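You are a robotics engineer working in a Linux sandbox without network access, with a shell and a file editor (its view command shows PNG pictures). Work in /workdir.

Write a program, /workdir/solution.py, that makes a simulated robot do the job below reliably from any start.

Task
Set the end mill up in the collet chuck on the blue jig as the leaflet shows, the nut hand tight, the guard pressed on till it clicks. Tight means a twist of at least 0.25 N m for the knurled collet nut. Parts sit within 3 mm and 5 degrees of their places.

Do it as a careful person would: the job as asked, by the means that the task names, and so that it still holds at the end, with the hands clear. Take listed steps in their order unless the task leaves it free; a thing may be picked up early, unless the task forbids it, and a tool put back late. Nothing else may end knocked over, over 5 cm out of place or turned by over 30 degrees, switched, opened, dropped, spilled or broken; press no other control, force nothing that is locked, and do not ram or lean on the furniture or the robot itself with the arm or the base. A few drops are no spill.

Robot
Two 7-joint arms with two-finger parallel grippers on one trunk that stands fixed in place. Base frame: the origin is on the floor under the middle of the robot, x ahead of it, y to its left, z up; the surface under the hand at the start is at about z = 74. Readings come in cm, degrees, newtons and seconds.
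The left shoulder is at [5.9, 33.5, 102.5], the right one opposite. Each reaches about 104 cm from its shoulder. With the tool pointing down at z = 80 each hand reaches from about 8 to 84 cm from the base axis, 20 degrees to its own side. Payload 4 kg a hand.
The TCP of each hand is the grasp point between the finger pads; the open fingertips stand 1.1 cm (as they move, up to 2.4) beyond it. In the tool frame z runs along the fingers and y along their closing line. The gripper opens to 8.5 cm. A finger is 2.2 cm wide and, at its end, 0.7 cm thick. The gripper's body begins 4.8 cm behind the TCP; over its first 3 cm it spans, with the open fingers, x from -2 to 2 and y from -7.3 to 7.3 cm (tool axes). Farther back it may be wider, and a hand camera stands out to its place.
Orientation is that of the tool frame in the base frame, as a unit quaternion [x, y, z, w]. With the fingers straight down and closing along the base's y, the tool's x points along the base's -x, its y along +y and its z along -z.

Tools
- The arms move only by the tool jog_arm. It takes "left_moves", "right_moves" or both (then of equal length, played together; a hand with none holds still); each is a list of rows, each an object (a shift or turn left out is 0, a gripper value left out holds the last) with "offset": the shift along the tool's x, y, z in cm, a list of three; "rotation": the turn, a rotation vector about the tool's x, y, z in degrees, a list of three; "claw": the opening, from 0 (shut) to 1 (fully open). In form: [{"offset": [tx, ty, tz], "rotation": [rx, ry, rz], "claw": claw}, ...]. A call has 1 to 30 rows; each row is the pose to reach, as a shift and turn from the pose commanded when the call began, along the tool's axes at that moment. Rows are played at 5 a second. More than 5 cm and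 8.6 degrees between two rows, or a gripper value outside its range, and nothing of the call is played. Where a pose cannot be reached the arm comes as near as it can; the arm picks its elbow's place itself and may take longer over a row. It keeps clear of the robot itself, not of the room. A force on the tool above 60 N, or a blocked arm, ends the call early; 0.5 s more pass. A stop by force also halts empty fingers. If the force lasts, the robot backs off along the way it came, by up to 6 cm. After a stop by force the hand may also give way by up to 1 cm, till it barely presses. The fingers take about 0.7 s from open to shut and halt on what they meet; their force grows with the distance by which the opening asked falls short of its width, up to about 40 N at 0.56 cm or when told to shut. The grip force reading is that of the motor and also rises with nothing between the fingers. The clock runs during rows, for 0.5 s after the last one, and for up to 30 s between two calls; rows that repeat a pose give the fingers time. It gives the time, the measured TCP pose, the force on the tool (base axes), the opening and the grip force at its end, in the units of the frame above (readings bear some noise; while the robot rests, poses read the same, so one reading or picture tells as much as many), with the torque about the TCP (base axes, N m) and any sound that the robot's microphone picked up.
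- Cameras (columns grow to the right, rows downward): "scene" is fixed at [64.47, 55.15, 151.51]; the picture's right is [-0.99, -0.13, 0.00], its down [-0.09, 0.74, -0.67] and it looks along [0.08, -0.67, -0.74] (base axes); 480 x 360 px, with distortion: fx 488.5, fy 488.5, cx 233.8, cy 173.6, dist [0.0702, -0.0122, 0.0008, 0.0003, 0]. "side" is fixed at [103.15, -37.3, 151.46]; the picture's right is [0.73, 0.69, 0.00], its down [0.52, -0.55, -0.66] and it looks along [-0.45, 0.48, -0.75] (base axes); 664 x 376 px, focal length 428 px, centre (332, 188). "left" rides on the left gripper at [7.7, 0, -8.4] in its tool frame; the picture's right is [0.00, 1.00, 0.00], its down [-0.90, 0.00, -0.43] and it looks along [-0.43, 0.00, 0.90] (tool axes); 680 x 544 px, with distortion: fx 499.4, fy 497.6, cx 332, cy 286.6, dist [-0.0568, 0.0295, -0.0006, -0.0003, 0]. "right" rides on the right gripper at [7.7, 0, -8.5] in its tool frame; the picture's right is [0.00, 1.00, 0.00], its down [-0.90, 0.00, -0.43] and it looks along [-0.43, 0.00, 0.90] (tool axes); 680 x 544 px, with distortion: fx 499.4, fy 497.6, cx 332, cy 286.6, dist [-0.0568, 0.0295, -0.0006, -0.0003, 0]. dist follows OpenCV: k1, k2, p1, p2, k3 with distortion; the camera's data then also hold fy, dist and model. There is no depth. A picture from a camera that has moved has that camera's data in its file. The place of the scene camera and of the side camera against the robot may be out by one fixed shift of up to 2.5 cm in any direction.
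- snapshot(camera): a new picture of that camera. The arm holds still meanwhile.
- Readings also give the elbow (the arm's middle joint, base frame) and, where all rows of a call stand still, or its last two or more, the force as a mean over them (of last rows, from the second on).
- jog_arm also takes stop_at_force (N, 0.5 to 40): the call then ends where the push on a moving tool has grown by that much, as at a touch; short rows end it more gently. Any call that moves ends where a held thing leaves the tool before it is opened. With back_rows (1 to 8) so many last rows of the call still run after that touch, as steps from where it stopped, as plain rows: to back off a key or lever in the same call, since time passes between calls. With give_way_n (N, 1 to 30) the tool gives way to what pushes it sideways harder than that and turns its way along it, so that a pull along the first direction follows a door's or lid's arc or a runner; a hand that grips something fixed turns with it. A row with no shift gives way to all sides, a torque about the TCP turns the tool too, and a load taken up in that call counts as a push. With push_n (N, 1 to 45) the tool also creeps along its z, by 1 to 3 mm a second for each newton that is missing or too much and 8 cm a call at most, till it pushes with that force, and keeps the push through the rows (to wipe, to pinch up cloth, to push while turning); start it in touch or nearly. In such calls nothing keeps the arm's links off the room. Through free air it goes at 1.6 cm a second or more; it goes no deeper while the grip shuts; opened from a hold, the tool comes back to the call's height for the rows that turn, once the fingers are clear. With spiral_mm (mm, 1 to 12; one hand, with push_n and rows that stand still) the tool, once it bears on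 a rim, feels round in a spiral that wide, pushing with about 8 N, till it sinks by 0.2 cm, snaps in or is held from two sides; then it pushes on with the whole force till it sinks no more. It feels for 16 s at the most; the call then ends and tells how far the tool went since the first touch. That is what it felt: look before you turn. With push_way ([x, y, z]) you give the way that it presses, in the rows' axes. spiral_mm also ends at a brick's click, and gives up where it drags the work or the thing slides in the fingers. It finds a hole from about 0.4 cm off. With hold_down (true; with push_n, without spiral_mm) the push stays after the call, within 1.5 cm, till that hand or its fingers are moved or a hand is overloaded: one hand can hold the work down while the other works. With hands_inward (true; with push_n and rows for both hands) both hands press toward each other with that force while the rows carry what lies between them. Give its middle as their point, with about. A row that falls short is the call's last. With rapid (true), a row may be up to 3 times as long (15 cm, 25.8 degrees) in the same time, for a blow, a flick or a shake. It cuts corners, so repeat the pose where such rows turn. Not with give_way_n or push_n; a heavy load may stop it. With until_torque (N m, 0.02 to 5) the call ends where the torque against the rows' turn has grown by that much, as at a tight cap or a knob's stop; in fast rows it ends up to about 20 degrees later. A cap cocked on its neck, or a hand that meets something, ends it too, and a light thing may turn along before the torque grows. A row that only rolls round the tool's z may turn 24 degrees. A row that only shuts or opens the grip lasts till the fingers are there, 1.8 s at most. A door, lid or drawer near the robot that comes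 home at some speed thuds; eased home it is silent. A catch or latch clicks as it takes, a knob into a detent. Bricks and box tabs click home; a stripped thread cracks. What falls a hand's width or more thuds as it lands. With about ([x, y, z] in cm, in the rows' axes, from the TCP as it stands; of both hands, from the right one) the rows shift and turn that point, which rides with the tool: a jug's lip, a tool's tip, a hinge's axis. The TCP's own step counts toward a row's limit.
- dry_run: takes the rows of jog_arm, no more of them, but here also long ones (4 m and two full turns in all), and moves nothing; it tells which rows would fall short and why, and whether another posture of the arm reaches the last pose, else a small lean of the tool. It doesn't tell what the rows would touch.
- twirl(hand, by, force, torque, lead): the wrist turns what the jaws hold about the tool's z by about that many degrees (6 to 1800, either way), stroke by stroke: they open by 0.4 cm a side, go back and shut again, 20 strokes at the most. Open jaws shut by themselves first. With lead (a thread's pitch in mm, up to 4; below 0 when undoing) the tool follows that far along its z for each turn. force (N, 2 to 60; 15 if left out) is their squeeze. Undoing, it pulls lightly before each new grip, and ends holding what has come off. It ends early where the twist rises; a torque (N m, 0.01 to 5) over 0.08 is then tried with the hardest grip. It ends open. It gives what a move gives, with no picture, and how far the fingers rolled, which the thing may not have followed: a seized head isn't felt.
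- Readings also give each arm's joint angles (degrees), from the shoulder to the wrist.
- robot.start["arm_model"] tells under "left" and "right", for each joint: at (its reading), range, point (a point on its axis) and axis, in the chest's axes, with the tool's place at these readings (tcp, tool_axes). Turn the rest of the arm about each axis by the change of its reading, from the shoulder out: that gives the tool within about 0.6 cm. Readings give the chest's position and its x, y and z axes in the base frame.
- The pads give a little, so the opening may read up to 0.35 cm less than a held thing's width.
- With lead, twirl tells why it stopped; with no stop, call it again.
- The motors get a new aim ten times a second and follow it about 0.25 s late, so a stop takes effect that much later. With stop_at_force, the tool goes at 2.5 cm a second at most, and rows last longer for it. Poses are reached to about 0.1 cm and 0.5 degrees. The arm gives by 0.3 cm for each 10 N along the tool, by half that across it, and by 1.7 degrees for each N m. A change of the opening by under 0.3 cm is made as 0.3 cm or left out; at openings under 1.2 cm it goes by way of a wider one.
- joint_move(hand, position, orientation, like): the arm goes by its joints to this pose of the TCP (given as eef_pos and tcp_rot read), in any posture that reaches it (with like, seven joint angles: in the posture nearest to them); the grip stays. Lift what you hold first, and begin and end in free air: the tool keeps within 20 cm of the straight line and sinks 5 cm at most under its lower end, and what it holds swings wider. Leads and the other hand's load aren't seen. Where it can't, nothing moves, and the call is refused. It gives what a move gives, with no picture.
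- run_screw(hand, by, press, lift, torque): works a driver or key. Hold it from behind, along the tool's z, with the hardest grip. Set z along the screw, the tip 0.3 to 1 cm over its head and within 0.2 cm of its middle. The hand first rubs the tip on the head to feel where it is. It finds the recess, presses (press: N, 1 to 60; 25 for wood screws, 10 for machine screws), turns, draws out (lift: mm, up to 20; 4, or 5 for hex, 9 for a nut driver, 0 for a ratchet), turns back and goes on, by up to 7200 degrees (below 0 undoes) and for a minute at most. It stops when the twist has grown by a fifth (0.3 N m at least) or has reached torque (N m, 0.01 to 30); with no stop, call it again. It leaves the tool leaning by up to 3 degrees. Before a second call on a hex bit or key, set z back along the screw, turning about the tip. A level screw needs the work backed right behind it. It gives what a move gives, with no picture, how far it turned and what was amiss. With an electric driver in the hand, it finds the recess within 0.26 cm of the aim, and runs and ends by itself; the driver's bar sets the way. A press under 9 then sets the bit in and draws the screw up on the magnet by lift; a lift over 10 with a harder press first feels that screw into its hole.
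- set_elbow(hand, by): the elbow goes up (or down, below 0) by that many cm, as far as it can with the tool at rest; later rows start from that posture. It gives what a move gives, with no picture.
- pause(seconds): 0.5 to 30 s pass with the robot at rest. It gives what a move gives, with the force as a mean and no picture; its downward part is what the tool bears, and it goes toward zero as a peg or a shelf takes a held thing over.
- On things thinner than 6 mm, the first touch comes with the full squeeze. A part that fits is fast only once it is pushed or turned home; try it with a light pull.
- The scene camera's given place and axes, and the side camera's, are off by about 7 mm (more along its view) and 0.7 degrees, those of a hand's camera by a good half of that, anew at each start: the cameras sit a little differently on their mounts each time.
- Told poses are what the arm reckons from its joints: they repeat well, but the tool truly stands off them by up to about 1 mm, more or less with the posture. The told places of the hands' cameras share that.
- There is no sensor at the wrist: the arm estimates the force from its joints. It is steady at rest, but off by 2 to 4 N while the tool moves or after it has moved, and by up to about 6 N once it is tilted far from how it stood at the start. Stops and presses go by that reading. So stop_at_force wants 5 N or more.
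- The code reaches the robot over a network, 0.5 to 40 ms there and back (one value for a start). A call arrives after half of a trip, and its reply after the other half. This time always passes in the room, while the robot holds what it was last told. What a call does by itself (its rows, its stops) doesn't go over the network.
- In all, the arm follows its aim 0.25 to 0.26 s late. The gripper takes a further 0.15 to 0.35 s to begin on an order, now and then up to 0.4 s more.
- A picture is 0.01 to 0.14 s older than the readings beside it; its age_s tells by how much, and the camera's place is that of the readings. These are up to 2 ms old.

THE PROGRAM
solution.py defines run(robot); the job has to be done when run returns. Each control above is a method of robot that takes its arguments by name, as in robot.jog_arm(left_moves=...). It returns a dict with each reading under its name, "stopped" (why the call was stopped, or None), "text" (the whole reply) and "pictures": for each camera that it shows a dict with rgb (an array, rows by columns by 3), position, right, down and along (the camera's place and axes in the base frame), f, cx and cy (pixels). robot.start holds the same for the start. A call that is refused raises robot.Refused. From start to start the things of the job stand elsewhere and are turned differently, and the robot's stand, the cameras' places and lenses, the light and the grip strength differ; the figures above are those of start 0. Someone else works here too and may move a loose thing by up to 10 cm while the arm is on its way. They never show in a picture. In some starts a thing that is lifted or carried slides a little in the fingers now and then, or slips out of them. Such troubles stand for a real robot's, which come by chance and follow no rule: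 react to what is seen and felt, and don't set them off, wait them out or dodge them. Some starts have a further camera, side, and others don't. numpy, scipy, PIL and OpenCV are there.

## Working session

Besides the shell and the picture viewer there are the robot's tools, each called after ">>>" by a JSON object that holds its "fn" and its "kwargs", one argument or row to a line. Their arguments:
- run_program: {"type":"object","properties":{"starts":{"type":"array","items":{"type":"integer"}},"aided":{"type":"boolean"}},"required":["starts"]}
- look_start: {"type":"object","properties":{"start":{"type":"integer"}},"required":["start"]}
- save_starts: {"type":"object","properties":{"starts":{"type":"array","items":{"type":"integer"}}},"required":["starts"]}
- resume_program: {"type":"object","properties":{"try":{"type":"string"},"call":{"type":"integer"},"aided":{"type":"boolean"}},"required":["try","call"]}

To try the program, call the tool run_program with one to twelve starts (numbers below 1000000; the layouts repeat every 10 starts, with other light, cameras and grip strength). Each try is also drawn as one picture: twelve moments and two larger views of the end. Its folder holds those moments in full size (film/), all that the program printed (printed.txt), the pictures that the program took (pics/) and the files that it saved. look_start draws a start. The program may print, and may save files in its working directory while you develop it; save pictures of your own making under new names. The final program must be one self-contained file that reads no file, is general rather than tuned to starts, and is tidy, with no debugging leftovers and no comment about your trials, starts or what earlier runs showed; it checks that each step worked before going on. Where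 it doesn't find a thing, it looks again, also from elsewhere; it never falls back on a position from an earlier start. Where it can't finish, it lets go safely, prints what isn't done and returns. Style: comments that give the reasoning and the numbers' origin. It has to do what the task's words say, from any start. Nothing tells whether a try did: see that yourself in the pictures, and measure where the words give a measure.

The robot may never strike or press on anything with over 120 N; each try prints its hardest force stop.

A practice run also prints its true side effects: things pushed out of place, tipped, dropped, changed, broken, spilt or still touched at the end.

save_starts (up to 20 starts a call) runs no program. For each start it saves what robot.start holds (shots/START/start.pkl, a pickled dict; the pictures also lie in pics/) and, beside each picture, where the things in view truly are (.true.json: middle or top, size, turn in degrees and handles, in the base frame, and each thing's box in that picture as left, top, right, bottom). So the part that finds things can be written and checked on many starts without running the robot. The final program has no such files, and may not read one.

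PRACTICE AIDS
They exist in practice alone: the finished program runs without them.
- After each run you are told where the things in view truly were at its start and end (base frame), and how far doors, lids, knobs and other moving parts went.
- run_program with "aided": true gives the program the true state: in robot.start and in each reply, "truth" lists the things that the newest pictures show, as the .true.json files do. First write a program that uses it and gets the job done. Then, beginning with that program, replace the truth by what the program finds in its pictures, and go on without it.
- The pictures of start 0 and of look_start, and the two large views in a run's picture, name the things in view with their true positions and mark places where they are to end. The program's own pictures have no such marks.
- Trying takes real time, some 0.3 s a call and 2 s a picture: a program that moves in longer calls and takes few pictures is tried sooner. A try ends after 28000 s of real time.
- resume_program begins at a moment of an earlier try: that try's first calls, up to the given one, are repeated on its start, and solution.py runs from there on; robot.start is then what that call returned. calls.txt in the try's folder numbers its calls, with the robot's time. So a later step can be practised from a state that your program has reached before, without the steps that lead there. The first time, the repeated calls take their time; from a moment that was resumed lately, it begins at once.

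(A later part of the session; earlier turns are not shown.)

```bash
cd /workdir && cat src/10_head.py src/20_shapes.py src/30_things.py src/50_arm.py
```

```text
"""Sets an end mill up in the collet chuck on the blue jig.

Lengths are in cm, angles in degrees, forces in N; poses are 4 x 4 matrices.
"""
import contextlib
import copy
import functools
import itertools
import re
from collections import Counter, namedtuple

import cv2
import numpy as np
from scipy.ndimage import map_coordinates
from scipy.spatial.transform import Rotation

UP = np.array([0.0, 0.0, 1.0])
TABLE = 74.0                    # height of the table top, as the task gives it
TABLE_FRONT = 48.5              # x of its near edge


class Trouble(Exception):
    """A step did not work out; the message says how."""


# --------------------------------------------------------------------------- poses

def frame(place=(0, 0, 0), axes=np.eye(3)):
    pose = np.eye(4)
    pose[:3, :3], pose[:3, 3] = axes, place
    return pose


def rotation(vector):
    return Rotation.from_rotvec(vector, degrees=True).as_matrix()


def turn_of(axes):
    """The rotation vector of a rotation matrix."""
    return Rotation.from_matrix(axes).as_rotvec(degrees=True)


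def unit(vector):
    return vector / (np.linalg.norm(vector, axis=-1, keepdims=True) + 1e-12)


def apply(pose, points):
    return np.asarray(points, float) @ pose[:3, :3].T + pose[:3, 3]


def inverse(pose):
    return frame(-pose[:3, :3].T @ pose[:3, 3], pose[:3, :3].T)


def shifted(pose, by):
    return frame(pose[:3, 3] + by, pose[:3, :3])


def turned(pose, vector, pivot):
    """The pose, turned by a rotation vector about a point (both in the base frame)."""
    turn = rotation(vector)
    return frame(pivot + turn @ (pose[:3, 3] - pivot), turn @ pose[:3, :3])


def between(first, last, share):
    """The pose that far along the straight way from one pose to another."""
    turn = turn_of(last[:3, :3] @ first[:3, :3].T)
    return frame(first[:3, 3] + share * (last[:3, 3] - first[:3, 3]),
                 rotation(share * turn) @ first[:3, :3])


def apart(first, last):
    """Distance and angle between two poses."""
    step = inverse(first) @ last
    return np.linalg.norm(step[:3, 3]), np.linalg.norm(turn_of(step[:3, :3]))


def swing_to(start, goal):
    """The shortest rotation vector that takes one direction into another."""
    normal = np.cross(start, goal)
    return unit(normal) * np.degrees(np.arctan2(np.linalg.norm(normal), np.dot(start, goal)))


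def level(heading):
    return np.array([np.cos(np.radians(heading)), np.sin(np.radians(heading)), 0.0])


def heading_of(vector):
    return np.degrees(np.arctan2(vector[1], vector[0]))


def wrap(angle, period=360):
    return (angle + period / 2) % period - period / 2


def tool_axes(heading, tilt, under=False):
    """Fingers leaning by tilt from straight down toward heading, closing line level, camera on top or under."""
    z = np.sin(np.radians(tilt)) * level(heading) - np.cos(np.radians(tilt)) * UP
    y = level(heading + (90 if under else -90))
    return np.column_stack([np.cross(y, z), y, z])


def steps(reach, step):
    """Even steps from -reach to reach, through zero."""
    return step * np.arange(-round(reach / step), round(reach / step) + 1)


def grid(*spans):
    """All sums of steps along some directions; a span is (direction, reach, step)."""
    shifts = np.zeros((1, 3))
    for direction, reach, step in spans:
        shifts = (shifts[:, None] + np.outer(steps(reach, step), direction)).reshape(-1, 3)
    return shifts


# --------------------------------------------------------------------------- shapes

class Box:
    def __init__(self, low, high):
        low, high = np.minimum(low, high), np.maximum(low, high)
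        self.middle, self.half = (low + high) / 2, (high - low) / 2
        self.radius = np.linalg.norm(self.half)

    def distance(self, points):
        """Signed distance from the surface, negative inside."""
        beyond = np.abs(points - self.middle) - self.half
        return np.linalg.norm(np.maximum(beyond, 0), axis=-1) + np.minimum(beyond.max(-1), 0)

    def skin(self, spacing):
        """Points all over the surface."""
        lines = [np.linspace(-h, h, int(np.ceil(2 * h / spacing)) + 1) for h in self.half]
        points = np.stack(np.meshgrid(*lines), -1).reshape(-1, 3) + self.middle
        return points[self.distance(points) > -1e-6]


class Turned:
    """A body of revolution about z. The outside and the bore are lists of (z, radius), z rising."""

    def __init__(self, outside, bore=((0, -9),)):
        self.outside, self.bore = np.array(outside, float).T, np.array(bore, float).T
        self.low, self.high = self.outside[0, [0, -1]]
        self.middle = UP * (self.low + self.high) / 2
        self.radius = np.hypot((self.high - self.low) / 2, self.outside[1].max())

    def distance(self, points):
        r, z = np.hypot(points[..., 0], points[..., 1]), points[..., 2]
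        across = np.maximum(r - np.interp(z, *self.outside), np.interp(z, *self.bore) - r)
        along = np.maximum(self.low - z, z - self.high)
        return np.hypot(np.maximum(across, 0), np.maximum(along, 0)) + np.minimum(np.maximum(across, along), 0)

    def skin(self, spacing):
        heights = np.linspace(self.low, self.high, int(np.ceil((self.high - self.low) / spacing)) + 1)
        return np.vstack([circle(z, np.interp(z, *self.outside), spacing)[0] for z in heights])


class Slotted(Turned):
    """The holder: its flange has a slot on either side along x, 1.61 wide and down to 1.63 from the axis."""

    def distance(self, points):
        in_slot = np.minimum(0.805 - abs(points[..., 1]), abs(points[..., 0]) - 1.63)
        return np.maximum(super().distance(points), in_slot)


def circle(z, radius, spacing, middle=(0, 0)):
    """Points on a level circle, and the step from each to the next."""
    count = max(12, int(2 * np.pi * radius / spacing))
    around = np.exp(2j * np.pi * np.arange(count) / count)
    points, onward = complex(*middle) + radius * around, radius * around * 2j * np.pi / count
    return np.c_[points.real, points.imag, np.full(count, z)], np.c_[onward.real, onward.imag, np.zeros(count)]


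def line(start, end, spacing):
    start, end = np.array(start, float), np.array(end, float)
    count = max(2, int(np.linalg.norm(end - start) / spacing))
    onward = np.tile((end - start) / count, (count, 1))
    return start + onward * (np.arange(count)[:, None] + 0.5), onward


def rectangle(x, y, z):
    """The four sides of a level rectangle with these half sizes."""
    corners = [(x, y, z), (-x, y, z), (-x, -y, z), (x, -y, z)]
    return list(zip(corners, corners[1:] + corners[:1]))


class Shape:
    """What a thing fills (solids) and the edges that a picture shows of it.

    rings are (z, radius) or (z, radius, x, y); flanks are (z0, r0, z1, r1), stretches of a round
    side whose outline depends on where it is seen from; lines are pairs of end points.
    """

    def __init__(self, solids, rings=(), flanks=(), lines=(), spacing=0.15):
        self.solids, self.flanks, self.spacing = solids, flanks, spacing
        self.edges = [circle(ring[0], ring[1], spacing, ring[2:] or (0, 0)) for ring in rings]
        self.edges += [line(*ends, spacing) for ends in lines]

    def middle(self):
        return (self.skin.min(0) + self.skin.max(0)) / 2

    def radius(self):
        return np.linalg.norm(self.skin - self.middle, axis=1).max()

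    def skin(self):
        """Points all over the surface, closer together on the smaller solids."""
        return np.vstack([solid.skin(min(0.3 + solid.radius / 10, 1.5)) for solid in self.solids])

    def outline(self, eye):
        """Points on the edges as seen from eye (in the shape's frame), and the step along each."""
        edges, away = list(self.edges), np.hypot(eye[0], eye[1])
        for z0, r0, z1, r1 in self.flanks:
            # The line of sight grazes the cone where the cone's radius, carried on to the eye's
            # height, is the eye's distance from the axis times the cosine of the angle round it.
            cosine = (r0 + (r1 - r0) * (eye[2] - z0) / (z1 - z0)) / max(away, 1e-6)
            for side in (-1, 1) if abs(cosine) < 1 else ():
                outward = level(heading_of(eye) + side * np.degrees(np.arccos(cosine)))
                edges.append(line(r0 * outward + z0 * UP, r1 * outward + z1 * UP, self.spacing))
        points, onward = (np.vstack(column) for column in zip(*edges))
        on_body = np.min([solid.distance(points) for solid in self.solids], 0) < 0.1     # slots cut rings short
        return points[on_body], onward[on_body]


Body = namedtuple("Body", "shape pose")


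def hidden(points, eye, bodies):
    """Which of the points the bodies hide from eye."""
    ways = unit(eye - points)
    lengths = np.linalg.norm(eye - points, axis=1) - 2      # a camera's own housing hides nothing
    covered = np.zeros(len(points), bool)
    for shape, pose in bodies:
        starts, local_ways = apply(inverse(pose), points), ways @ pose[:3, :3]
        for solid in shape.solids:
            # Only the stretch of each ray within the solid's bounding ball is sampled.
            nearest = ((solid.middle - starts) * local_ways).sum(1)
            chord = solid.radius ** 2 - ((solid.middle - starts) ** 2).sum(1) + nearest ** 2
            half = np.sqrt(np.maximum(chord, 0))
            first, last = np.maximum(nearest - half, 0.05), np.minimum(nearest + half, lengths)
            rays = np.flatnonzero((last > first) & ~covered)
            along = first[rays, None] + np.outer((last - first)[rays], np.linspace(0, 1, 28) ** 1.5)
            samples = starts[rays, None] + along[..., None] * local_ways[rays, None]
            covered[rays] = solid.distance(samples).min(1, initial=1) < -0.03
    return covered


def distances(points, bodies):
    """How far each point is from the nearest of the bodies; negative inside one."""
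    nearest = np.full(len(points), np.inf)
    for shape, pose in bodies:
        local = apply(inverse(pose), points)
        nearest = np.min([nearest, *(solid.distance(local) for solid in shape.solids)], 0)
    return nearest



# --------------------------------------------------------------------------- the things
# All sizes are measured from pictures. The jig and the racks have their origin in the middle of
# their foot, the parts in the middle of the end that is on top in the chuck.

SCREWS = list(itertools.product((-3.2, 3.2), (-4.8, 4.8)))
JIG = Shape([Box((-4.47, -5.97, 0), (4.47, 5.97, 1.08)), Turned([(1.1, 3.2), (8.76, 3.2)], [(0, 1.7)]),
             *(Box((-0.7, 1.8 * side, 8.8), (0.7, 3.1 * side, 9.8)) for side in (-1, 1)),       # the keys
             *(Box((x - 0.3, y - 0.3, 1), (x + 0.3, y + 0.3, 1.57)) for x, y in SCREWS)],
            rings=[(8.76, 3.2), (8.76, 1.7)] + [(1.575, 0.2, x, y) for x, y in SCREWS],
            flanks=[(1.5, 3.2, 8.6, 3.2)], lines=rectangle(4.476, 5.972, 1.08))
STAND = Shape([Box((-5, -5, 0), (5, 5, 0.8)), Turned([(0.8, 2.5), (8.8, 2.5)], [(0, 1.6)])],
              flanks=[(1, 2.5, 8.7, 2.5)], lines=rectangle(5, 5, 0.8), spacing=0.25)
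BLOCK = Shape([Box((-8.5, -2.5, 0), (8.5, 2.5, 2.6))], lines=rectangle(8.5, 2.5, 2.6), spacing=0.25)

SLOTS = [ends for x, y in itertools.product((-1, 1), (-0.805, 0.805)) for ends in (
    [(1.62 * x, y, -3.2), (2.15 * x, y, -3.2)], [(1.62 * x, y, -3.2), (1.62 * x, 0, -3.2)],
    [(1.62 * x, y, -3.2), (1.62 * x, y, -5.18)],
    [(2.15 * x, y, -3.2), (2.15 * x, y, -3.8)], [(2.15 * x, y, -4.6), (2.15 * x, y, -5.18)])]
HOLDER = Shape([Turned([(-3.2, 1.45), (-0.1, 1.5), (0, 1.38)], [(-0.2, 1.02), (0, 1.16)]),      # nose
                Slotted([(-5.18, 2.29), (-3.2, 2.29)]),                                         # flange
                Turned([(-10.4, 0.86), (-5.18, 1.6)]), Turned([(-12.3, 0.4), (-10.4, 0.4)])],   # taper, stud
               rings=[(0, 1.38), (0, 1.16), (-0.2, 1.02), (-1.6, 1.5), (-3.2, 2.29), (-5.18, 2.29), (-10.4, 0.86)],
               flanks=[(-3.1, 1.45, -0.1, 1.5), (-10.2, 0.885, -5.2, 1.6), (-11.6, 0.4, -10.5, 0.4)],
               lines=SLOTS, spacing=0.1)
COLLET = Shape([Turned([(-3.8, 0.9), (-3.6, 1), (-0.2, 1), (0, 0.9)],                            # both ends are alike
                       [(-3.8, 0.63), (-3.67, 0.52), (-0.13, 0.52), (0, 0.63)])],
               rings=[(0, 0.9), (0, 0.63), (-0.13, 0.52), (-3.67, 0.52), (-3.8, 0.63), (-3.8, 0.9)],
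               flanks=[(-3.6, 1, -0.2, 1)], spacing=0.08)
MILL = Shape([Turned([(-8.9, 0.5), (0, 0.5)])], rings=[(0, 0.5), (-8.9, 0.48)],
             flanks=[(-8.8, 0.5, -3.4, 0.5), (-3.4, 0.47, -0.1, 0.47)], spacing=0.08)
NUT = Shape([Turned([(-2.6, 2.07), (-0.4, 2.07), (0, 1.78)], [(-0.4, 1.58), (-0.39, 0.71)])],
            rings=[(0, 1.78), (0, 0.71), (-0.4, 2.07), (-2.6, 2.07), (-2.6, 1.6)],
            flanks=[(-2.5, 2.09, -0.5, 2.09)], spacing=0.12)
GUARD = Shape([Turned([(-3.6, 0.9), (-0.2, 0.9), (0, 0.76)], [(-3.6, 0.72), (-3.4, 0.52), (-0.41, 0.52), (-0.4, -9)])],
              rings=[(0, 0.76), (-0.2, 0.9), (-3.6, 0.9), (-3.4, 0.52)], flanks=[(-3.5, 0.9, -0.2, 0.9)], spacing=0.08)

# A hand's camera in the tool frame, as told; its axes are its right, its down and the way it looks.
CAMERA = frame((7.69, 0, -8.475), rotation([0, -25.47, 0]) @ rotation([0, 0, 90]))


def finger_reach(gap):
    """How far the fingertips stand beyond the TCP: they ride on links 5.7 long."""
    return np.sqrt(5.73 ** 2 - (gap / 2 - 0.46) ** 2) - 3.21


@functools.lru_cache(maxsize=None)
def hand_shape(gap):
    """A hand at an opening (rounded by the caller), with the edges of its pads that its camera sees."""
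    tip, half, lines = finger_reach(gap), gap / 2, []
    solids = [Turned([(-36, 4.7), (-13.5, 4.7), (-13.4, 4.2), (-8.5, 4.2)]),           # wrist and body
              Box((-3.5, -4, -8.5), (3.5, 4, -6.5)),
              Box((6, -2.2, -8.6), (10, 2.2, -12.5)), Box((-7.3, -2.2, -7.8), (0, 2.2, -12))]   # cameras
    for side in (-1, 1):
        face, strip, back = side * half, side * (half + 0.13), side * (half + 0.64)
        solids += [Box((-1.1, face, tip - 0.4), (1.1, back, tip - 3.8)),
                   Box((-0.7, face, tip), (0.7, back, tip - 0.4)),                      # the corners are rounded
                   Box((-0.7, back, tip - 0.8), (0.7, side * (half + 1.4), tip - 3.8)),
                   Box((-1.5, back, tip - 3.8), (1.5, side * (half + 3.1), tip - 5.8)),
                   Box((-2, side * 0.7, tip - 5.8), (2, side * max(half + 3.1, 6.5), -9))]
        lines += [((1.11, y, tip - 3.7), (1.11, y, tip - 0.6)) for y in (strip, back)]
        lines += [((1.11, strip, tip - 3.8), (1.11, back, tip - 3.8)), ((-0.5, face, tip), (0.5, face, tip)),
                  ((-1.11, face, tip - 2.6), (-1.11, face, tip - 0.6)), ((0.8, face, tip + 0.05), (0.8, back, tip + 0.05))]
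    return Shape(solids, lines=lines, spacing=0.1)

# --------------------------------------------------------------------------- the arms

OPEN = 8.5


def viewpoint(target, distance, axes):
    """The tool pose with these axes at which the hand's camera looks at target from that distance."""
    return frame(target - axes @ apply(CAMERA, (0, 0, distance)), axes)


class Arm:
    def __init__(self, rig, side):
        self.rig, self.side = rig, side
        self.outward = 1 if side == "left" else -1      # the sign of y on this arm's side
        self.mount = np.eye(4)                          # how the camera sits off its told place
        model = rig.reading["arm_model"][side]
        points = np.array(model["point"], float)
        self.shoulder = points[1] + rig.reading["chest position"]
        self.limits = np.array(model["range"], float)
        self.signs = np.array([-self.outward, 1, self.outward, 1, self.outward, 1, self.outward])
        self.upper, self.fore, self.hand = np.linalg.norm(
            np.diff([points[1], points[3], points[5], model["tcp"]], axis=0), axis=1)

    def read(self, name):
        return np.array(self.rig.reading[f"{self.side}_{name}"], float)

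    @property
    def pose(self):
        return frame(self.read("eef_pos"), Rotation.from_quat(self.read("tcp_rot")).as_matrix())

    @property
    def gap(self):
        return float(self.read("finger_gap"))

    @property
    def body(self):
        return Body(hand_shape(round(self.gap, 2)), self.pose)

    @property
    def other(self):
        return self.rig.right if self is self.rig.left else self.rig.left

    def postures(self, pose):
        """Sets of joint angles that reach a tool pose, and how awkward each is (inf: not to be taken).

        With all joints at zero the arm points straight up, the tool's x backward, and the axes are
        z y z y z y z; the arms' angles are mirror images. So shoulder and wrist are Euler angles,
        and the elbow is free on a circle about the line between them. The wrist stays bent the
        way it is at the start: turning it over swings the tool wide.
        """
        wrist = pose[:3, 3] - self.hand * pose[:3, 2] - self.shoulder
        span = np.linalg.norm(wrist)
        cosine = (span ** 2 - self.upper ** 2 - self.fore ** 2) / (2 * self.upper * self.fore)
        if abs(cosine) > 0.96:                          # all but stretched, or folded
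            return np.full((1, 7), np.nan), np.full(1, np.inf)
        bend, way = np.degrees(np.arccos(cosine)), wrist / span
        along = (span ** 2 + self.upper ** 2 - self.fore ** 2) / (2 * span)
        swivel = np.arange(-10, 100, 5.0)               # from elbow on top to elbow out at the side
        top = unit(UP - way[2] * way) * np.sqrt(self.upper ** 2 - along ** 2)
        elbows = along * way + Rotation.from_rotvec(np.outer(-self.outward * swivel, way), degrees=True).apply(top)
        z, y = unit(elbows), unit(np.cross(elbows, wrist))
        upper = Rotation.from_matrix(np.stack([np.cross(y, z), y, z], -1))
        hand = (upper * Rotation.from_euler("y", bend, degrees=True)).inv() * Rotation.from_matrix(
            pose[:3, :3] * [-1, -1, 1])
        angles = self.signs * np.c_[upper.as_euler("ZYZ", degrees=True), np.full(len(swivel), bend),
                                    hand.as_euler("ZYZ", degrees=True)]
        room = np.minimum(angles - self.limits[:, 0], self.limits[:, 1] - angles).min(1)
        sideways = self.outward * (elbows[:, 1] + self.shoulder[1])
        cost = (((swivel - 30) / 30) ** 2 + (angles[:, 4] / 120) ** 2
                + (np.maximum(35 - angles[:, 5], 0) / 12) ** 2      # a straight wrist jams
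                + (max(32 - bend, 0) / 8) ** 2                      # a straight elbow leaves no reach to spare
                + (np.maximum(30 - room, 0) / 12) ** 2)
        # A wall stands at the table's end, so the elbows stay as far in as they are at the start.
        cost[(room < 6) | (sideways > 44) | (sideways < 20)] = np.inf
        return angles, cost

    def strain(self, pose):
        return self.postures(pose)[1].min()

    def reached(self, joints):
        """The tool pose at these joint angles, within about a cm."""
        angles = joints * self.signs
        upper = Rotation.from_euler("ZYZ", angles[:3], degrees=True).as_matrix()
        fore = upper @ rotation([0, angles[3], 0])
        hand = fore @ Rotation.from_euler("ZYZ", angles[4:], degrees=True).as_matrix()
        return frame(self.shoulder + self.upper * upper[:, 2] + self.fore * fore[:, 2] + self.hand * hand[:, 2],
                     hand * [-1, -1, 1])

    def route(self, start, goal, joints, skin, obstacles, straight):
        """The lowest clear way up from start, across, and down to goal, or None.

        Across is a straight line or else an even turn of all joints. Gives the two upper corners
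        and the joints at the second.
        """
        shares = np.linspace(0, 1, 15)
        for height in np.arange(min(start[2, 3], goal[2, 3]), TABLE + 42, 1.5):
            first, last = (shifted(end, max(height - end[2, 3], 0) * UP) for end in (start, goal))
            angles, _ = self.postures(first)
            leaving = angles[abs(angles - joints).sum(1).argmin()] if height > start[2, 3] else joints
            angles, cost = self.postures(last)
            # The elbow stays about where it is on the way down, so its place has to suit the goal too.
            cost = cost + (abs(angles - leaving).max(1) / 100) ** 2 + np.minimum(self.postures(goal)[1], 30)
            if not np.isfinite(cost).any():
                continue
            arriving = angles[cost.argmin()]
            way = [between(first, last, share) for share in shares]
            if not straight:
                direct, way = way, [self.reached(leaving + share * (arriving - leaving)) for share in shares]
                # joint_move refuses ways that sink 5 cm or stray 20 cm.
                if (min(pose[2, 3] for pose in way) < min(first[2, 3], last[2, 3]) - 3.5
                        or max(apart(*pair)[0] for pair in zip(way, direct)) > 17):
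                    continue
            if distances(np.vstack([apply(pose, skin) for pose in way]), obstacles).min() > (1.5 if straight else 4):
                return first, last, arriving
        return None

    def ways(self, goal, skin, obstacles, loaded):
        """The clear ways to a pose, the simplest first; each is a list of legs (stop, straight, route)."""
        def through(stops, straight):
            pose, joints, legs = self.pose, self.read("joint angles"), []
            for stop in stops:
                route = self.route(pose, stop, joints, skin, obstacles, straight)
                if route is None:
                    return
                pose, joints = stop, route[2]
                legs.append((stop, straight, route))
            yield legs

        # Jogs go straight but let the elbow drift, so they serve for carrying and for short ways.
        distance, angle = apart(self.pose, goal)
        if angle < 70 and loaded or angle < 15 and distance < 12:
            yield from through([goal], True)
        # Large turns of the hand are made at a hub: high up and near the shoulder.
        hub = np.array([56, 22 * self.outward, TABLE + 36])
        over, under = (frame(hub, tool_axes(-15 * self.outward, 20, under)) for under in (False, True))
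        for before, after in (([], []), ([frame(hub, self.pose[:3, :3])], [frame(hub, goal[:3, :3])])):
            for stops in ([], [over], [under], [over, under], [under, over]):
                yield from through([*before, *stops, *after, goal], False)
        yield from through([goal], True)

    def travel(self, goal, obstacles, load=None):
        """Takes the hand, with a load (a Body in the tool frame), over the obstacles to a pose; tells whether it got there."""
        skin = hand_shape(round(self.gap, 1)).skin
        if load is not None:
            skin = np.vstack([skin, apply(load.pose, load.shape.skin)])
        for legs in self.ways(goal, skin, obstacles, load is not None):
            with contextlib.suppress(Trouble):                  # refused: then it is the next way
                return all(self.follow(*leg) for leg in legs) and apart(self.pose, goal)[0] < 0.6
        return False

    def follow(self, stop, straight, route):
        first, last, joints = route
        if not self.arrive(first):
            return False
        if straight:
            return self.arrive(last) and self.arrive(stop)
        reply = self.rig.call("joint_move", hand=self.side, position=last[:3, 3].tolist(), like=joints.tolist(),
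                              orientation=Rotation.from_matrix(last[:3, :3]).as_quat().tolist())
        return not reply["stopped"] and self.arrive(stop)

    def arrive(self, pose):
        """Goes straight to a pose unless it is there already; tells whether it got there."""
        distance, angle = apart(self.pose, pose)
        return distance < 0.25 and angle < 1.5 or not self.move(pose)["stopped"]

    def play(self, poses, gaps=None, **options):
        """One jog through absolute poses."""
        rows = []
        for pose, gap in zip(poses, gaps or itertools.repeat(None)):
            step = inverse(self.pose) @ pose
            rows.append({"offset": step[:3, 3].tolist(), "rotation": turn_of(step[:3, :3]).tolist()})
            if gap is not None:
                rows[-1]["claw"] = float(np.clip(gap / OPEN, 0, 1))
        return self.rig.call("jog_arm", **{f"{self.side}_moves": rows}, **options)

    def move(self, pose, step=3.0, gap=None, **options):
        """Goes straight to a pose in rows of step cm; gives the reply of the last call."""
        while True:
            distance, angle = apart(self.pose, pose)
            count = int(max(distance / step, angle / 7)) + 1
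            poses = [between(self.pose, pose, (row + 1) / count) for row in range(min(count, 30))]
            reply = self.play(poses, [gap] * len(poses), **options)
            if count <= 30 or reply["stopped"] or apart(self.pose, poses[-1])[0] > 1:
                return reply

    def open(self, gap):
        return self.rig.call("jog_arm", **{f"{self.side}_moves": [{"claw": float(np.clip(gap / OPEN, 0, 1))}] * 3})

    def look(self):
        picture = self.rig.robot.snapshot(camera=self.side)["pictures"][self.side]
        view = View(picture, self.side, [self.body, self.other.body])
        view.pose = view.told @ self.mount
        return view


class Rig:
    """The robot with its latest readings."""

    def __init__(self, robot):
        self.robot, self.reading = robot, robot.start
        self.arms = self.left, self.right = Arm(self, "left"), Arm(self, "right")
        self.clicks = 0                                 # how many the microphone has picked up

    def call(self, name, **arguments):
        try:
            self.reading = getattr(self.robot, name)(**arguments)
        except self.robot.Refused as refusal:
            raise Trouble(f"{name} was refused ({refusal})") from refusal
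        self.clicks += bool(re.search("heard.*(snap|click)", self.reading["text"]))
        return self.reading
```

```bash
cd /workdir && sed -n 1,380p src/60_job.py
```

```text
# --------------------------------------------------------------------------- the job

# least: the score that it beats where it is, and falls short of where it isn't; width: what the
# jaws close on; reach: how far below its top the fingers may come, so that they stay clear of its
# rack and of the chuck; lying: its tilt when it lies on the table; seat and mouth: how high over
# the jig's foot its top is when in place, and the top of what it has to find (keys, holder, collet,
# mill); rack and slot: where it is kept, and its top's place there.
Part = namedtuple("Part", "name shape least length width reach lying seat mouth rack slot")
PARTS = [Part("holder", HOLDER, 0.36, 12.3, 3.0, 2.65, 76, 14.0, 9.8, "stand", (0, 0, 14.0)),
         Part("collet", COLLET, 0.45, 3.8, 2.0, 1.55, 90, 15.0, 14.0, "block", (-6, 0, 5.2)),
         Part("mill", MILL, 0.24, 8.9, 1.0, 3.75, 90, 20.1, 15.0, "block", (0, 0, 9.3)),
         Part("nut", NUT, 0.45, 2.6, 4.2, 2.25, 90, 15.85, 20.1, None, None),
         Part("guard", GUARD, 0.42, 3.6, 1.8, 1.9, 90, 20.55, 20.1, "block", (6, 0, 5.0))]
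# What stands on the table at the start: its origin's height, and the turn after which it looks the same.
STANDING = [("jig", JIG, 0, 180), ("stand", STAND, 0, 90), ("block", BLOCK, 0, 180), ("nut", NUT, 2.6, 1)]

# Whatever stands on the table, seen or not, is no higher than the holder in its stand.
CLUTTER = Body(Shape([Box((45, -60, 0), (95, 60, 14))]), frame(TABLE * UP))
# Places to look down on; a picture takes in about 45 x 30 cm of the table.
LOOKOUTS = [(67, 14), (67, -14), (57, 0), (78, 0), (58, 32), (58, -32), (78, 30), (78, -30)]
SEEN = 0.6                      # the jig, a rack and the nut score 0.7 to 0.95, anything else 0.5 at most
PLAY = 1.8                      # the jaws come down this much wider than the part
TOUCH = 8                       # a force that tells of a touch: twice the error of the estimate
HOME = 0.45                     # a part that is down reads up to this much short: the arm backs off after a touch
# The angle between the fingers and the part's downward axis, whether the camera is on the side of
# its foot, and what that way of holding it counts against a plan. The arms don't reach the jig
# with the fingers straight down; the flat angles are for parts that lie.
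STYLES = [(25, False, 0), (18, False, 1), (35, False, 2), (50, False, 4), (65, False, 0), (65, True, 2),
          (78, False, 0), (78, True, 2), (90, False, 1), (90, True, 3), (102, False, 5)]

Load = namedtuple("Load", "arm part held origin")   # held: its pose in the tool frame; origin: the tool pose that took it
Plan = namedtuple("Plan", "cost arm grip goal")     # grip: the tool pose at the part; goal: the part's pose after


def note(*words):    # DEV
    pass    # DEV
# DEV
# DEV
def pads(part):
    """The middle of the pads' ends in the tool frame, when they hold the part."""
    return UP * (finger_reach(part.width) - 1.07)


def hover(part, seat):
    """The part's pose over its seat, with its foot 2 cm over the mouth."""
    return shifted(seat, (part.mouth + 2 + part.length - part.seat) * UP)


def grip_on(part, heading, tilt, under=False, depth=None):
    """The tool pose, in the part's frame, that has its axis through the middle of the pads, at a depth below its top."""
    axes = tool_axes(heading, tilt, under)
    depth = part.reach - abs(axes[2]) @ (1.1, 0, 1.07) if depth is None else depth
    return frame(-depth * UP - axes @ pads(part), axes)


class Job:
    def __init__(self, robot):
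        self.rig = Rig(robot)
        self.things = {}                # bodies by name, where they were last seen
        self.last_seen = {}             # poses by name: where to look first for what has gone missing
        self.racked = {part.name for part in PARTS}     # the parts that stand where they are kept
        self.placed = []                # the parts that sit in the chuck
        self.laid = Counter()           # how often each has been laid down to be taken afresh
        self.shunned = []               # tool poses that have not worked out
        self.load = None
        self.calibrated = self.tight = self.clicked = False

    def others(self, *names):
        return [body for name, body in self.things.items() if name not in names]

    def forget(self, name):
        if name in self.things:
            self.last_seen[name] = self.things.pop(name).pose

    # ----------------------------------------------------------------------- getting about

    def go(self, arm, pose, make_room=True):
        """Travels to a pose over all that is on the table; an idle other hand makes room."""
        def travel():
            load = Body(self.load.part.shape, self.load.held) if self.load and self.load.arm is arm else None
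            return arm.travel(pose, [CLUTTER, arm.other.body] + [self.things[name] for name in self.placed], load)

        distance, angle = apart(arm.pose, pose)
        if distance < 0.3 and angle < 1.5:
            return
        taken = distances(apply(pose, arm.body.shape.skin), [arm.other.body]).min() < 4
        if not taken and travel():
            return
        self.check_hold()
        if make_room and not (self.load and self.load.arm is arm.other):
            self.park(arm.other)
            if travel():
                return
            self.check_hold()
        self.shunned.append(pose)
        raise Trouble(f"the {arm.side} arm does not get to {np.round(pose[:3, 3])}")

    def carry(self, pose):
        """Takes what is held to a pose."""
        self.go(self.load.arm, pose @ inverse(self.load.held))
        self.check_hold()

    def park(self, arm):
        self.go(arm, frame((58, 27 * arm.outward, TABLE + 28), tool_axes(-10 * arm.outward, 25)), make_room=False)

    def look_from(self, arm, pose):
        self.go(arm, pose)
        if arm.gap < OPEN - 0.3:
            arm.open(OPEN)
        return arm.look()

    def post(self, arm):
        """The pose from which a hand watches the chuck from its side, almost level and across the other's view."""
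        return viewpoint(self.things["jig"].pose[:3, 3] + 17 * UP, 25, tool_axes(-58 * arm.outward, 50, True))

    # ----------------------------------------------------------------------- finding

    def survey(self, place):
        """Looks straight down on a place of the table; gives the view."""
        arm = self.rig.left if place[1] > 0 else self.rig.right
        view = self.look_from(arm, viewpoint(np.r_[place, TABLE], 37, tool_axes(-10 * arm.outward, 28)))
        self.take_stock(view)
        return view

    def slant_views(self, target, count):
        """Views down on a point at 45 degrees, from sides that are easy to reach, open and well apart."""
        around, options, views = circle(target[2], 1.5, 0.5, target[:2])[0], [], []
        for arm, heading in itertools.product(self.rig.arms, range(0, 360, 20)):
            pose = viewpoint(target, 30, tool_axes(heading, 20, True))
            cost = arm.strain(pose) + max(-arm.outward * target[1], 0)
            if np.isfinite(cost) and distances(apply(pose, hand_shape(OPEN).skin), self.others()).min() > 2:
                cost += 20 * hidden(around, (pose @ CAMERA)[:3, 3], self.others()).mean()
                options.append((cost, heading, arm, pose))
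        options.sort(key=lambda option: option[0])
        while options and len(views) < count:
            _, heading, arm, pose = options.pop(0)
            with contextlib.suppress(Trouble):      # then it is the next best side
                views.append(self.look_from(arm, pose))
                options = [option for option in options if 50 < abs(wrap(option[1] - heading)) < 130]
        return views

    def take_stock(self, view):
        """Notes the racks and the nut where they show in a view, and the jig if it is not known yet."""
        for name, shape, height, period in STANDING["jig" in self.things:None if "nut" in self.racked else -1]:
            others = self.others(name, *self.stock(name))
            fits = [fit_on_table([view], Body(shape, pose), others)
                    for pose in sweep(view, shape, frame((TABLE + height) * UP), period, others, 3)]
            for pose, score in credible(view, shape, fits, others)[:1]:
                note(name, "surveyed", score, pose)
                # Nobody moves a thing by over 10 cm; what looks like it farther off is something else.
                if score > SEEN and (name not in self.things or apart(pose, self.things[name].pose)[0] < 13):
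                    self.set_standing(name, Body(shape, self.right_way_round(view, pose) if name == "block" else pose))

    def right_way_round(self, view, block):
        """The block looks the same from both ends: it lies as it last did or, at first, with the orange guard at its end."""
        ways = [block, turned(block, 180 * UP, block[:3, 3])]
        if "block" in self.last_seen:
            return min(ways, key=lambda way: apart(way, self.last_seen["block"])[1])
        ends = [view.project(apply(way, (6, 0, 4.5))) for way in ways]
        redness = [np.divide(*cv2.getRectSubPix(view.rgb, (9, 9), (end.real, end.imag)).mean((0, 1))[:2]) for end in ends]
        return ways[int(np.argmax(redness))]

    def stock(self, rack):
        return [part.name for part in PARTS if part.rack == rack and part.name in self.racked]

    def set_standing(self, name, body):
        """Notes where a thing stands; the parts in a rack go with it."""
        for part in PARTS:
            if part.rack == name and part.name in self.racked:
                axes = self.things[part.name].pose[:3, :3] if part.name in self.things else np.eye(3)
                self.things[part.name] = Body(part.shape, frame(apply(body.pose, part.slot), axes))
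        self.things[name], self.last_seen[name] = body, body.pose

    def get_bearings(self):
        """Finds the jig, and measures it and the hands' cameras against each other."""
        for number, place in enumerate(LOOKOUTS):
            self.survey(place)
            if number > 0 and "jig" in self.things:
                break
        else:
            raise Trouble("the jig is not to be seen")
        jig, views = self.things["jig"].pose, []
        for arm in self.rig.arms:
            # Near and far, steep and flat, and with the camera both ways up, so that its errors show.
            for distance, heading, tilt, under in ((20, 30, 25, False), (26, 0, 45, False), (24, 85, 25, True)):
                axes = tool_axes(-heading * arm.outward, tilt, under)
                views.append(self.look_from(arm, viewpoint(jig[:3, 3] + 7 * UP, distance, axes)))
            views.append(self.look_from(arm, self.post(arm)))
        jig, mounts = calibrate(views, jig)
        fits = [scores([view], Body(JIG, jig), [])[0] for view in views]
        note("calibrated", np.array(fits), jig, *[np.r_[m[:3, 3], turn_of(m[:3, :3])] for m in mounts.values()])
        if np.median(fits) < SEEN:
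            del self.things["jig"]
            raise Trouble("the cameras do not agree on where the jig is")
        self.things["jig"], self.calibrated = Body(JIG, jig), True
        for arm in self.rig.arms:
            arm.mount = mounts[arm.side]

    def fit(self, views, part, pose, reach, rise=(0, 0)):
        """An upright part's best fit within reach of a pose sideways and within rise (lowest, highest) of its height."""
        others = self.others(part.name)
        shifts = grid((level(0), reach, 0.1), (level(90), reach, 0.1), (UP, (rise[1] - rise[0]) / 2, 0.1))
        pose, _ = search(views, part.shape, [pose], shifts + np.mean(rise) * UP, others)
        lean = 0.3 if len(views) == 1 else 2        # one view tells little of height and lean
        return refine(views, Body(part.shape, respin(views[0], part.shape, pose, others)), others,
                      [0.2, 0.2, lean / 8, lean, lean, 3], frame(apply(pose, part.shape.middle)))

    def measure(self, view, part, reach):
        """Measures the part anew in a close view, by way of its rack if it is in one."""
        name = part.rack if part.name in self.racked and part.rack else part.name
        shape = self.things[name].shape
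        pose, score = fit_on_table([view], self.things[name], self.others(name), reach)
        note(name, "measured", score, pose)
        if score < (0.8 * SEEN if part.name in self.racked else 0.6 * part.least):
            for gone in [name] + self.stock(name):
                self.forget(gone)
            raise Trouble(f"the {name} is no longer where it was")
        self.set_standing(name, Body(shape, pose))
        if name == part.rack:
            pose, score = self.fit([view], part, self.things[part.name].pose, 0.1)
            note(part.name, "measured", score, pose)
            self.things[part.name] = Body(part.shape, pose)

    def candidates(self, views, part, place, reach):
        """The fits (pose, score) of a part near a place, the best first: loose, or back in its rack."""
        fits = spot(views, part.shape, part.lying, place, reach, self.others())
        if part.rack in self.things:
            slot = frame(apply(self.things[part.rack].pose, part.slot))
            if np.linalg.norm(slot[:2, 3] - place) < 2 * reach:
                fits += [self.fit(views, part, slot, 0.2), fit_cocked(views, part.shape, slot, self.others())]
        fits = distinct(part.shape, fits)
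        if part.name == "mill":         # any straight edge fits its outline, and either end does
            ways = [max((pose, flipped(MILL, pose)), key=lambda way: flutes(views, way)) for pose, _ in fits]
            fits = [(way, score * min(flutes(views, way) / 0.14, 1) ** 2) for way, (_, score) in zip(ways, fits)]
            fits.sort(key=lambda fit: -fit[1])
        for pose, score in fits[:3]:    # DEV
            note(part.name, "candidate", score, apply(pose, part.shape.middle), pose[:3, 2])
        return fits

    def examine(self, part, point):
        """Looks closely from three sides at what may be the part; gives the best fit there (pose, score)."""
        views = [self.survey(point[:2])] + self.slant_views(point, 2)
        pose, score = (self.candidates(views, part, point[:2], 2) or [(frame(point), 0)])[0]
        ways = [pose, flipped(part.shape, pose)]
        if part.name == "collet":
            pose = max(ways, key=lambda way: way[2, 2])
        elif part.name in ("nut", "guard"):         # their ends differ only in the holes
            pose, _ = max((fit_on_table(views, Body(part.shape, way), self.others(), 0.2) for way in ways),
                          key=lambda fit: fit[1])
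        return pose, score

    def locate(self, part):
        """Looks for the part, first where it went missing and then all over the table."""
        places = np.array(LOOKOUTS, float)
        if part.name in self.last_seen:
            last = self.last_seen[part.name][:2, 3]
            if np.linalg.norm(last - self.things["jig"].pose[:2, 3]) < 4:
                self.inspect(self.rig.right, part)
            places = [np.clip(last, (56, -40), (78, 40)), *sorted(places, key=lambda at: np.linalg.norm(at - last))]
        best, merit, examined = None, 0, []
        # Shiny metal mirrors the wood and may score poorly: the longer nothing better turns up, the less is asked.
        for place, enough in zip(places, np.linspace(1.15, 0.75, len(places)) * part.least):
            if part.name in self.things:
                return
            view = self.survey(place)
            if part.name in self.racked:
                continue
            views = [view] + self.slant_views(np.r_[place, TABLE + 2], 1)
            for pose, score in self.candidates(views, part, place, 12)[:3]:
                point = apply(pose, part.shape.middle)
                if merit < enough and score > 0.7 * part.least and all(np.linalg.norm(point - seen) > 2 for seen in examined):
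                    examined.append(point)
                    with contextlib.suppress(Trouble):          # out of reach: then it is not worth knowing
                        best, merit = max((best, merit), self.examine(part, point), key=lambda fit: fit[1])
            if merit > enough:
                self.things[part.name] = Body(part.shape, best)
                if part.rack in self.things and apart(frame(apply(self.things[part.rack].pose, part.slot)), best)[0] < 0.5:
                    self.racked.add(part.name)
                note(part.name, "found", merit, best, apply(best, part.shape.middle), part.name in self.racked)
        if part.name not in self.things:
            self.racked.discard(part.name)          # the next search is for the part by itself
            raise Trouble(f"the {part.name} is not to be seen")

    # ----------------------------------------------------------------------- planning

    def seat(self, part):
        """The part's pose in the chuck. Tapers and bores keep all parts on the jig's axis."""
        return shifted(self.things["jig"].pose, part.seat * UP)

    def awkwardness(self, arm, part, tool, watched=False, shut=False):
        """Hard postures and little room on the way down to a tool pose; inf where it can't be done."""
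        cost = arm.strain(tool)
        if np.isfinite(cost):
            carrying = max(10, TABLE + 20 + part.length * (not shut) - tool[2, 3])
            cost += arm.strain(shifted(tool, carrying * UP)) + (wrap(heading_of(tool[:3, 2]) + 25 * arm.outward) / 70) ** 2
            cost += sum(6 for pose in self.shunned if apart(pose, tool)[1] < 25 and np.linalg.norm((pose - tool)[:2, 3]) < 3)
            skin = hand_shape(0 if shut else part.width + PLAY).skin
            points = np.vstack([apply(shifted(tool, rise * UP), skin) for rise in (0, 2, 5, 9, 14, 19)])
            rooms = [distances(points, [body]).min() for body in self.others(part.name)]
            if watched:
                rooms.append(distances(points, [Body(hand_shape(OPEN), self.post(arm.other))]).min() - 4)
            cost += sum(2 / room if room > 0.1 else np.inf for room in rooms)
        return cost

    def grips(self, part, pose, styles):
        """The ways to take a part at a pose: their cost, the arm, the tool pose, and the heading and style on the part."""
        skin = np.vstack([hand_shape(part.width).skin, hand_shape(part.width + PLAY).skin])
        lowest = heading_of(-pose[2, :3]) if abs(pose[2, 2]) < 0.99 else 0      # the side it lies on
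        for (tilt, under, cost, *depth), turn in itertools.product(styles, range(0, 360, 10)):
            grip = pose @ grip_on(part, lowest + turn, tilt, under, *depth)
            # The hand must not be too flat, nor the jaws so far from level that one passes over the part.
            if grip[2, 2] > -0.67 or abs(grip[2, 1]) > 0.11 * part.width:
                continue
            short = max(TABLE + 0.15 - apply(grip, skin)[:, 2].min(), 0)        # the table keeps the fingers this much higher
            grip = shifted(grip, short * UP)
            for arm in self.rig.arms:
                across = max(-arm.outward * pose[1, 3], 0)
                if across < 12 and short < 1.2:
                    total = cost + self.awkwardness(arm, part, grip) + (short / 0.3) ** 2 + (grip[2, 1] / 0.2) ** 2 + across
                    if np.isfinite(total):
                        yield total, arm, grip, lowest + turn, tilt, under

    def seatings(self, part, heading=0):
        """The turns about the chuck's axis at which the part may be set in: what each counts, its angle and the pose."""
        # The holder's slots have to face the keys; failing that it is stood on them and taken afresh.
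        keyed, seat = part.name == "holder", self.seat(part)
        for cost, spin in [(30 * keyed, bearing - heading) for bearing in range(0, 360, 10)] + [(0, 90), (0, 270)] * keyed:
            yield cost, spin, seat @ frame(axes=rotation(spin * UP))

    def plans_to_seat(self, part, pose):
        @functools.lru_cache(maxsize=None)
        def at_seat(arm, heading, tilt, under):
            return self.awkwardness(arm, part, shifted(self.seat(part), 0.7 * UP) @ grip_on(part, heading, tilt, under), True)

        for cost, arm, grip, heading, tilt, under in self.grips(part, pose, STYLES):
            for extra, spin, goal in self.seatings(part, heading):
                yield Plan(cost + extra + at_seat(arm, round(heading + spin) % 360, tilt, under), arm, grip, goal)

    def plans_to_lay(self, part, pose):
        """For a part on its head, or one that lies badly: it is laid down in the open, to be taken afresh."""
        detour = 12 + 50 * self.laid[part.name]     # doing so again is a last resort
        depths = [1.5] if part.name == "holder" else {1.0, part.length / 2, part.length - 1.0}
        styles = itertools.product((45, 65, 90, 115, 135), (False, True), [0], depths)
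        for cost, arm, grip, heading, _, _ in sorted(self.grips(part, pose, styles), key=lambda way: way[0])[:8]:
            near = np.array([57, 16 * arm.outward, TABLE + 1])
            spots = near + grid((level(0), 2, 2), (level(90), 16, 2))
            merit = np.minimum(distances(spots, self.others(part.name)), 10) - 0.1 * np.linalg.norm(spots - near, axis=1)
            for bearing in range(0, 360, 30):
                goal = (frame(spots[merit.argmax()] * (1, 1, 0), rotation(bearing * UP)) @ resting(part.shape, part.lying)
                        @ frame(axes=rotation(-heading * UP)))
                # With its top toward the robot it is easiest to take.
                there = self.awkwardness(arm, part, goal @ inverse(pose) @ grip) + (wrap(bearing - 180) / 90) ** 2
                yield Plan(detour + cost + there, arm, grip, goal)

    def plan(self, part):
        """The easiest way to take the part and set it in, or to lay it down better; None if there is no way."""
        pose = self.things[part.name].pose
        ways = [pose]
        if part.name == "collet" and abs(pose[2, 2]) < 0.9:     # either end may go on top
            ways.append(flipped(part.shape, pose))
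        plans = [(plan, way) for way in ways for plan in (*self.plans_to_seat(part, way), *self.plans_to_lay(part, way))
                 if np.isfinite(plan.cost)]
        if not plans:
            return None
        best, way = min(plans, key=lambda pair: pair[0].cost)
        self.things[part.name] = Body(part.shape, way)
        note("plan", best.cost, best.arm.side, heading_of(best.grip[:3, 2]), best.grip, "then", best.goal @ inverse(way) @ best.grip)
        return best

    def openings(self, part):
        """The shifts that would bring a part into the open, the best first."""
        pose, others, options = self.things[part.name].pose, self.others(part.name), []
        skin, axis = apply(pose, part.shape.skin), pose[:3, 2]
        # The middles of the two fingers, for each level line across the part on which they might close.
        lines = np.array([level(heading) for heading in range(0, 180, 10) if abs(level(heading) @ axis) < 0.1])
        jaws = skin.mean(0) + (part.width + PLAY + 1.4) / 2 * np.array([lines, -lines])
        for shift in (length * level(heading) for length in (3, 5, 8, 12) for heading in range(0, 360, 10)):
            free = min(distances(skin + share * shift, others).min() for share in np.linspace(0.1, 1, 10)) > -0.15
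            if free and (skin + shift)[:, 0].min() > TABLE_FRONT + 5:
```

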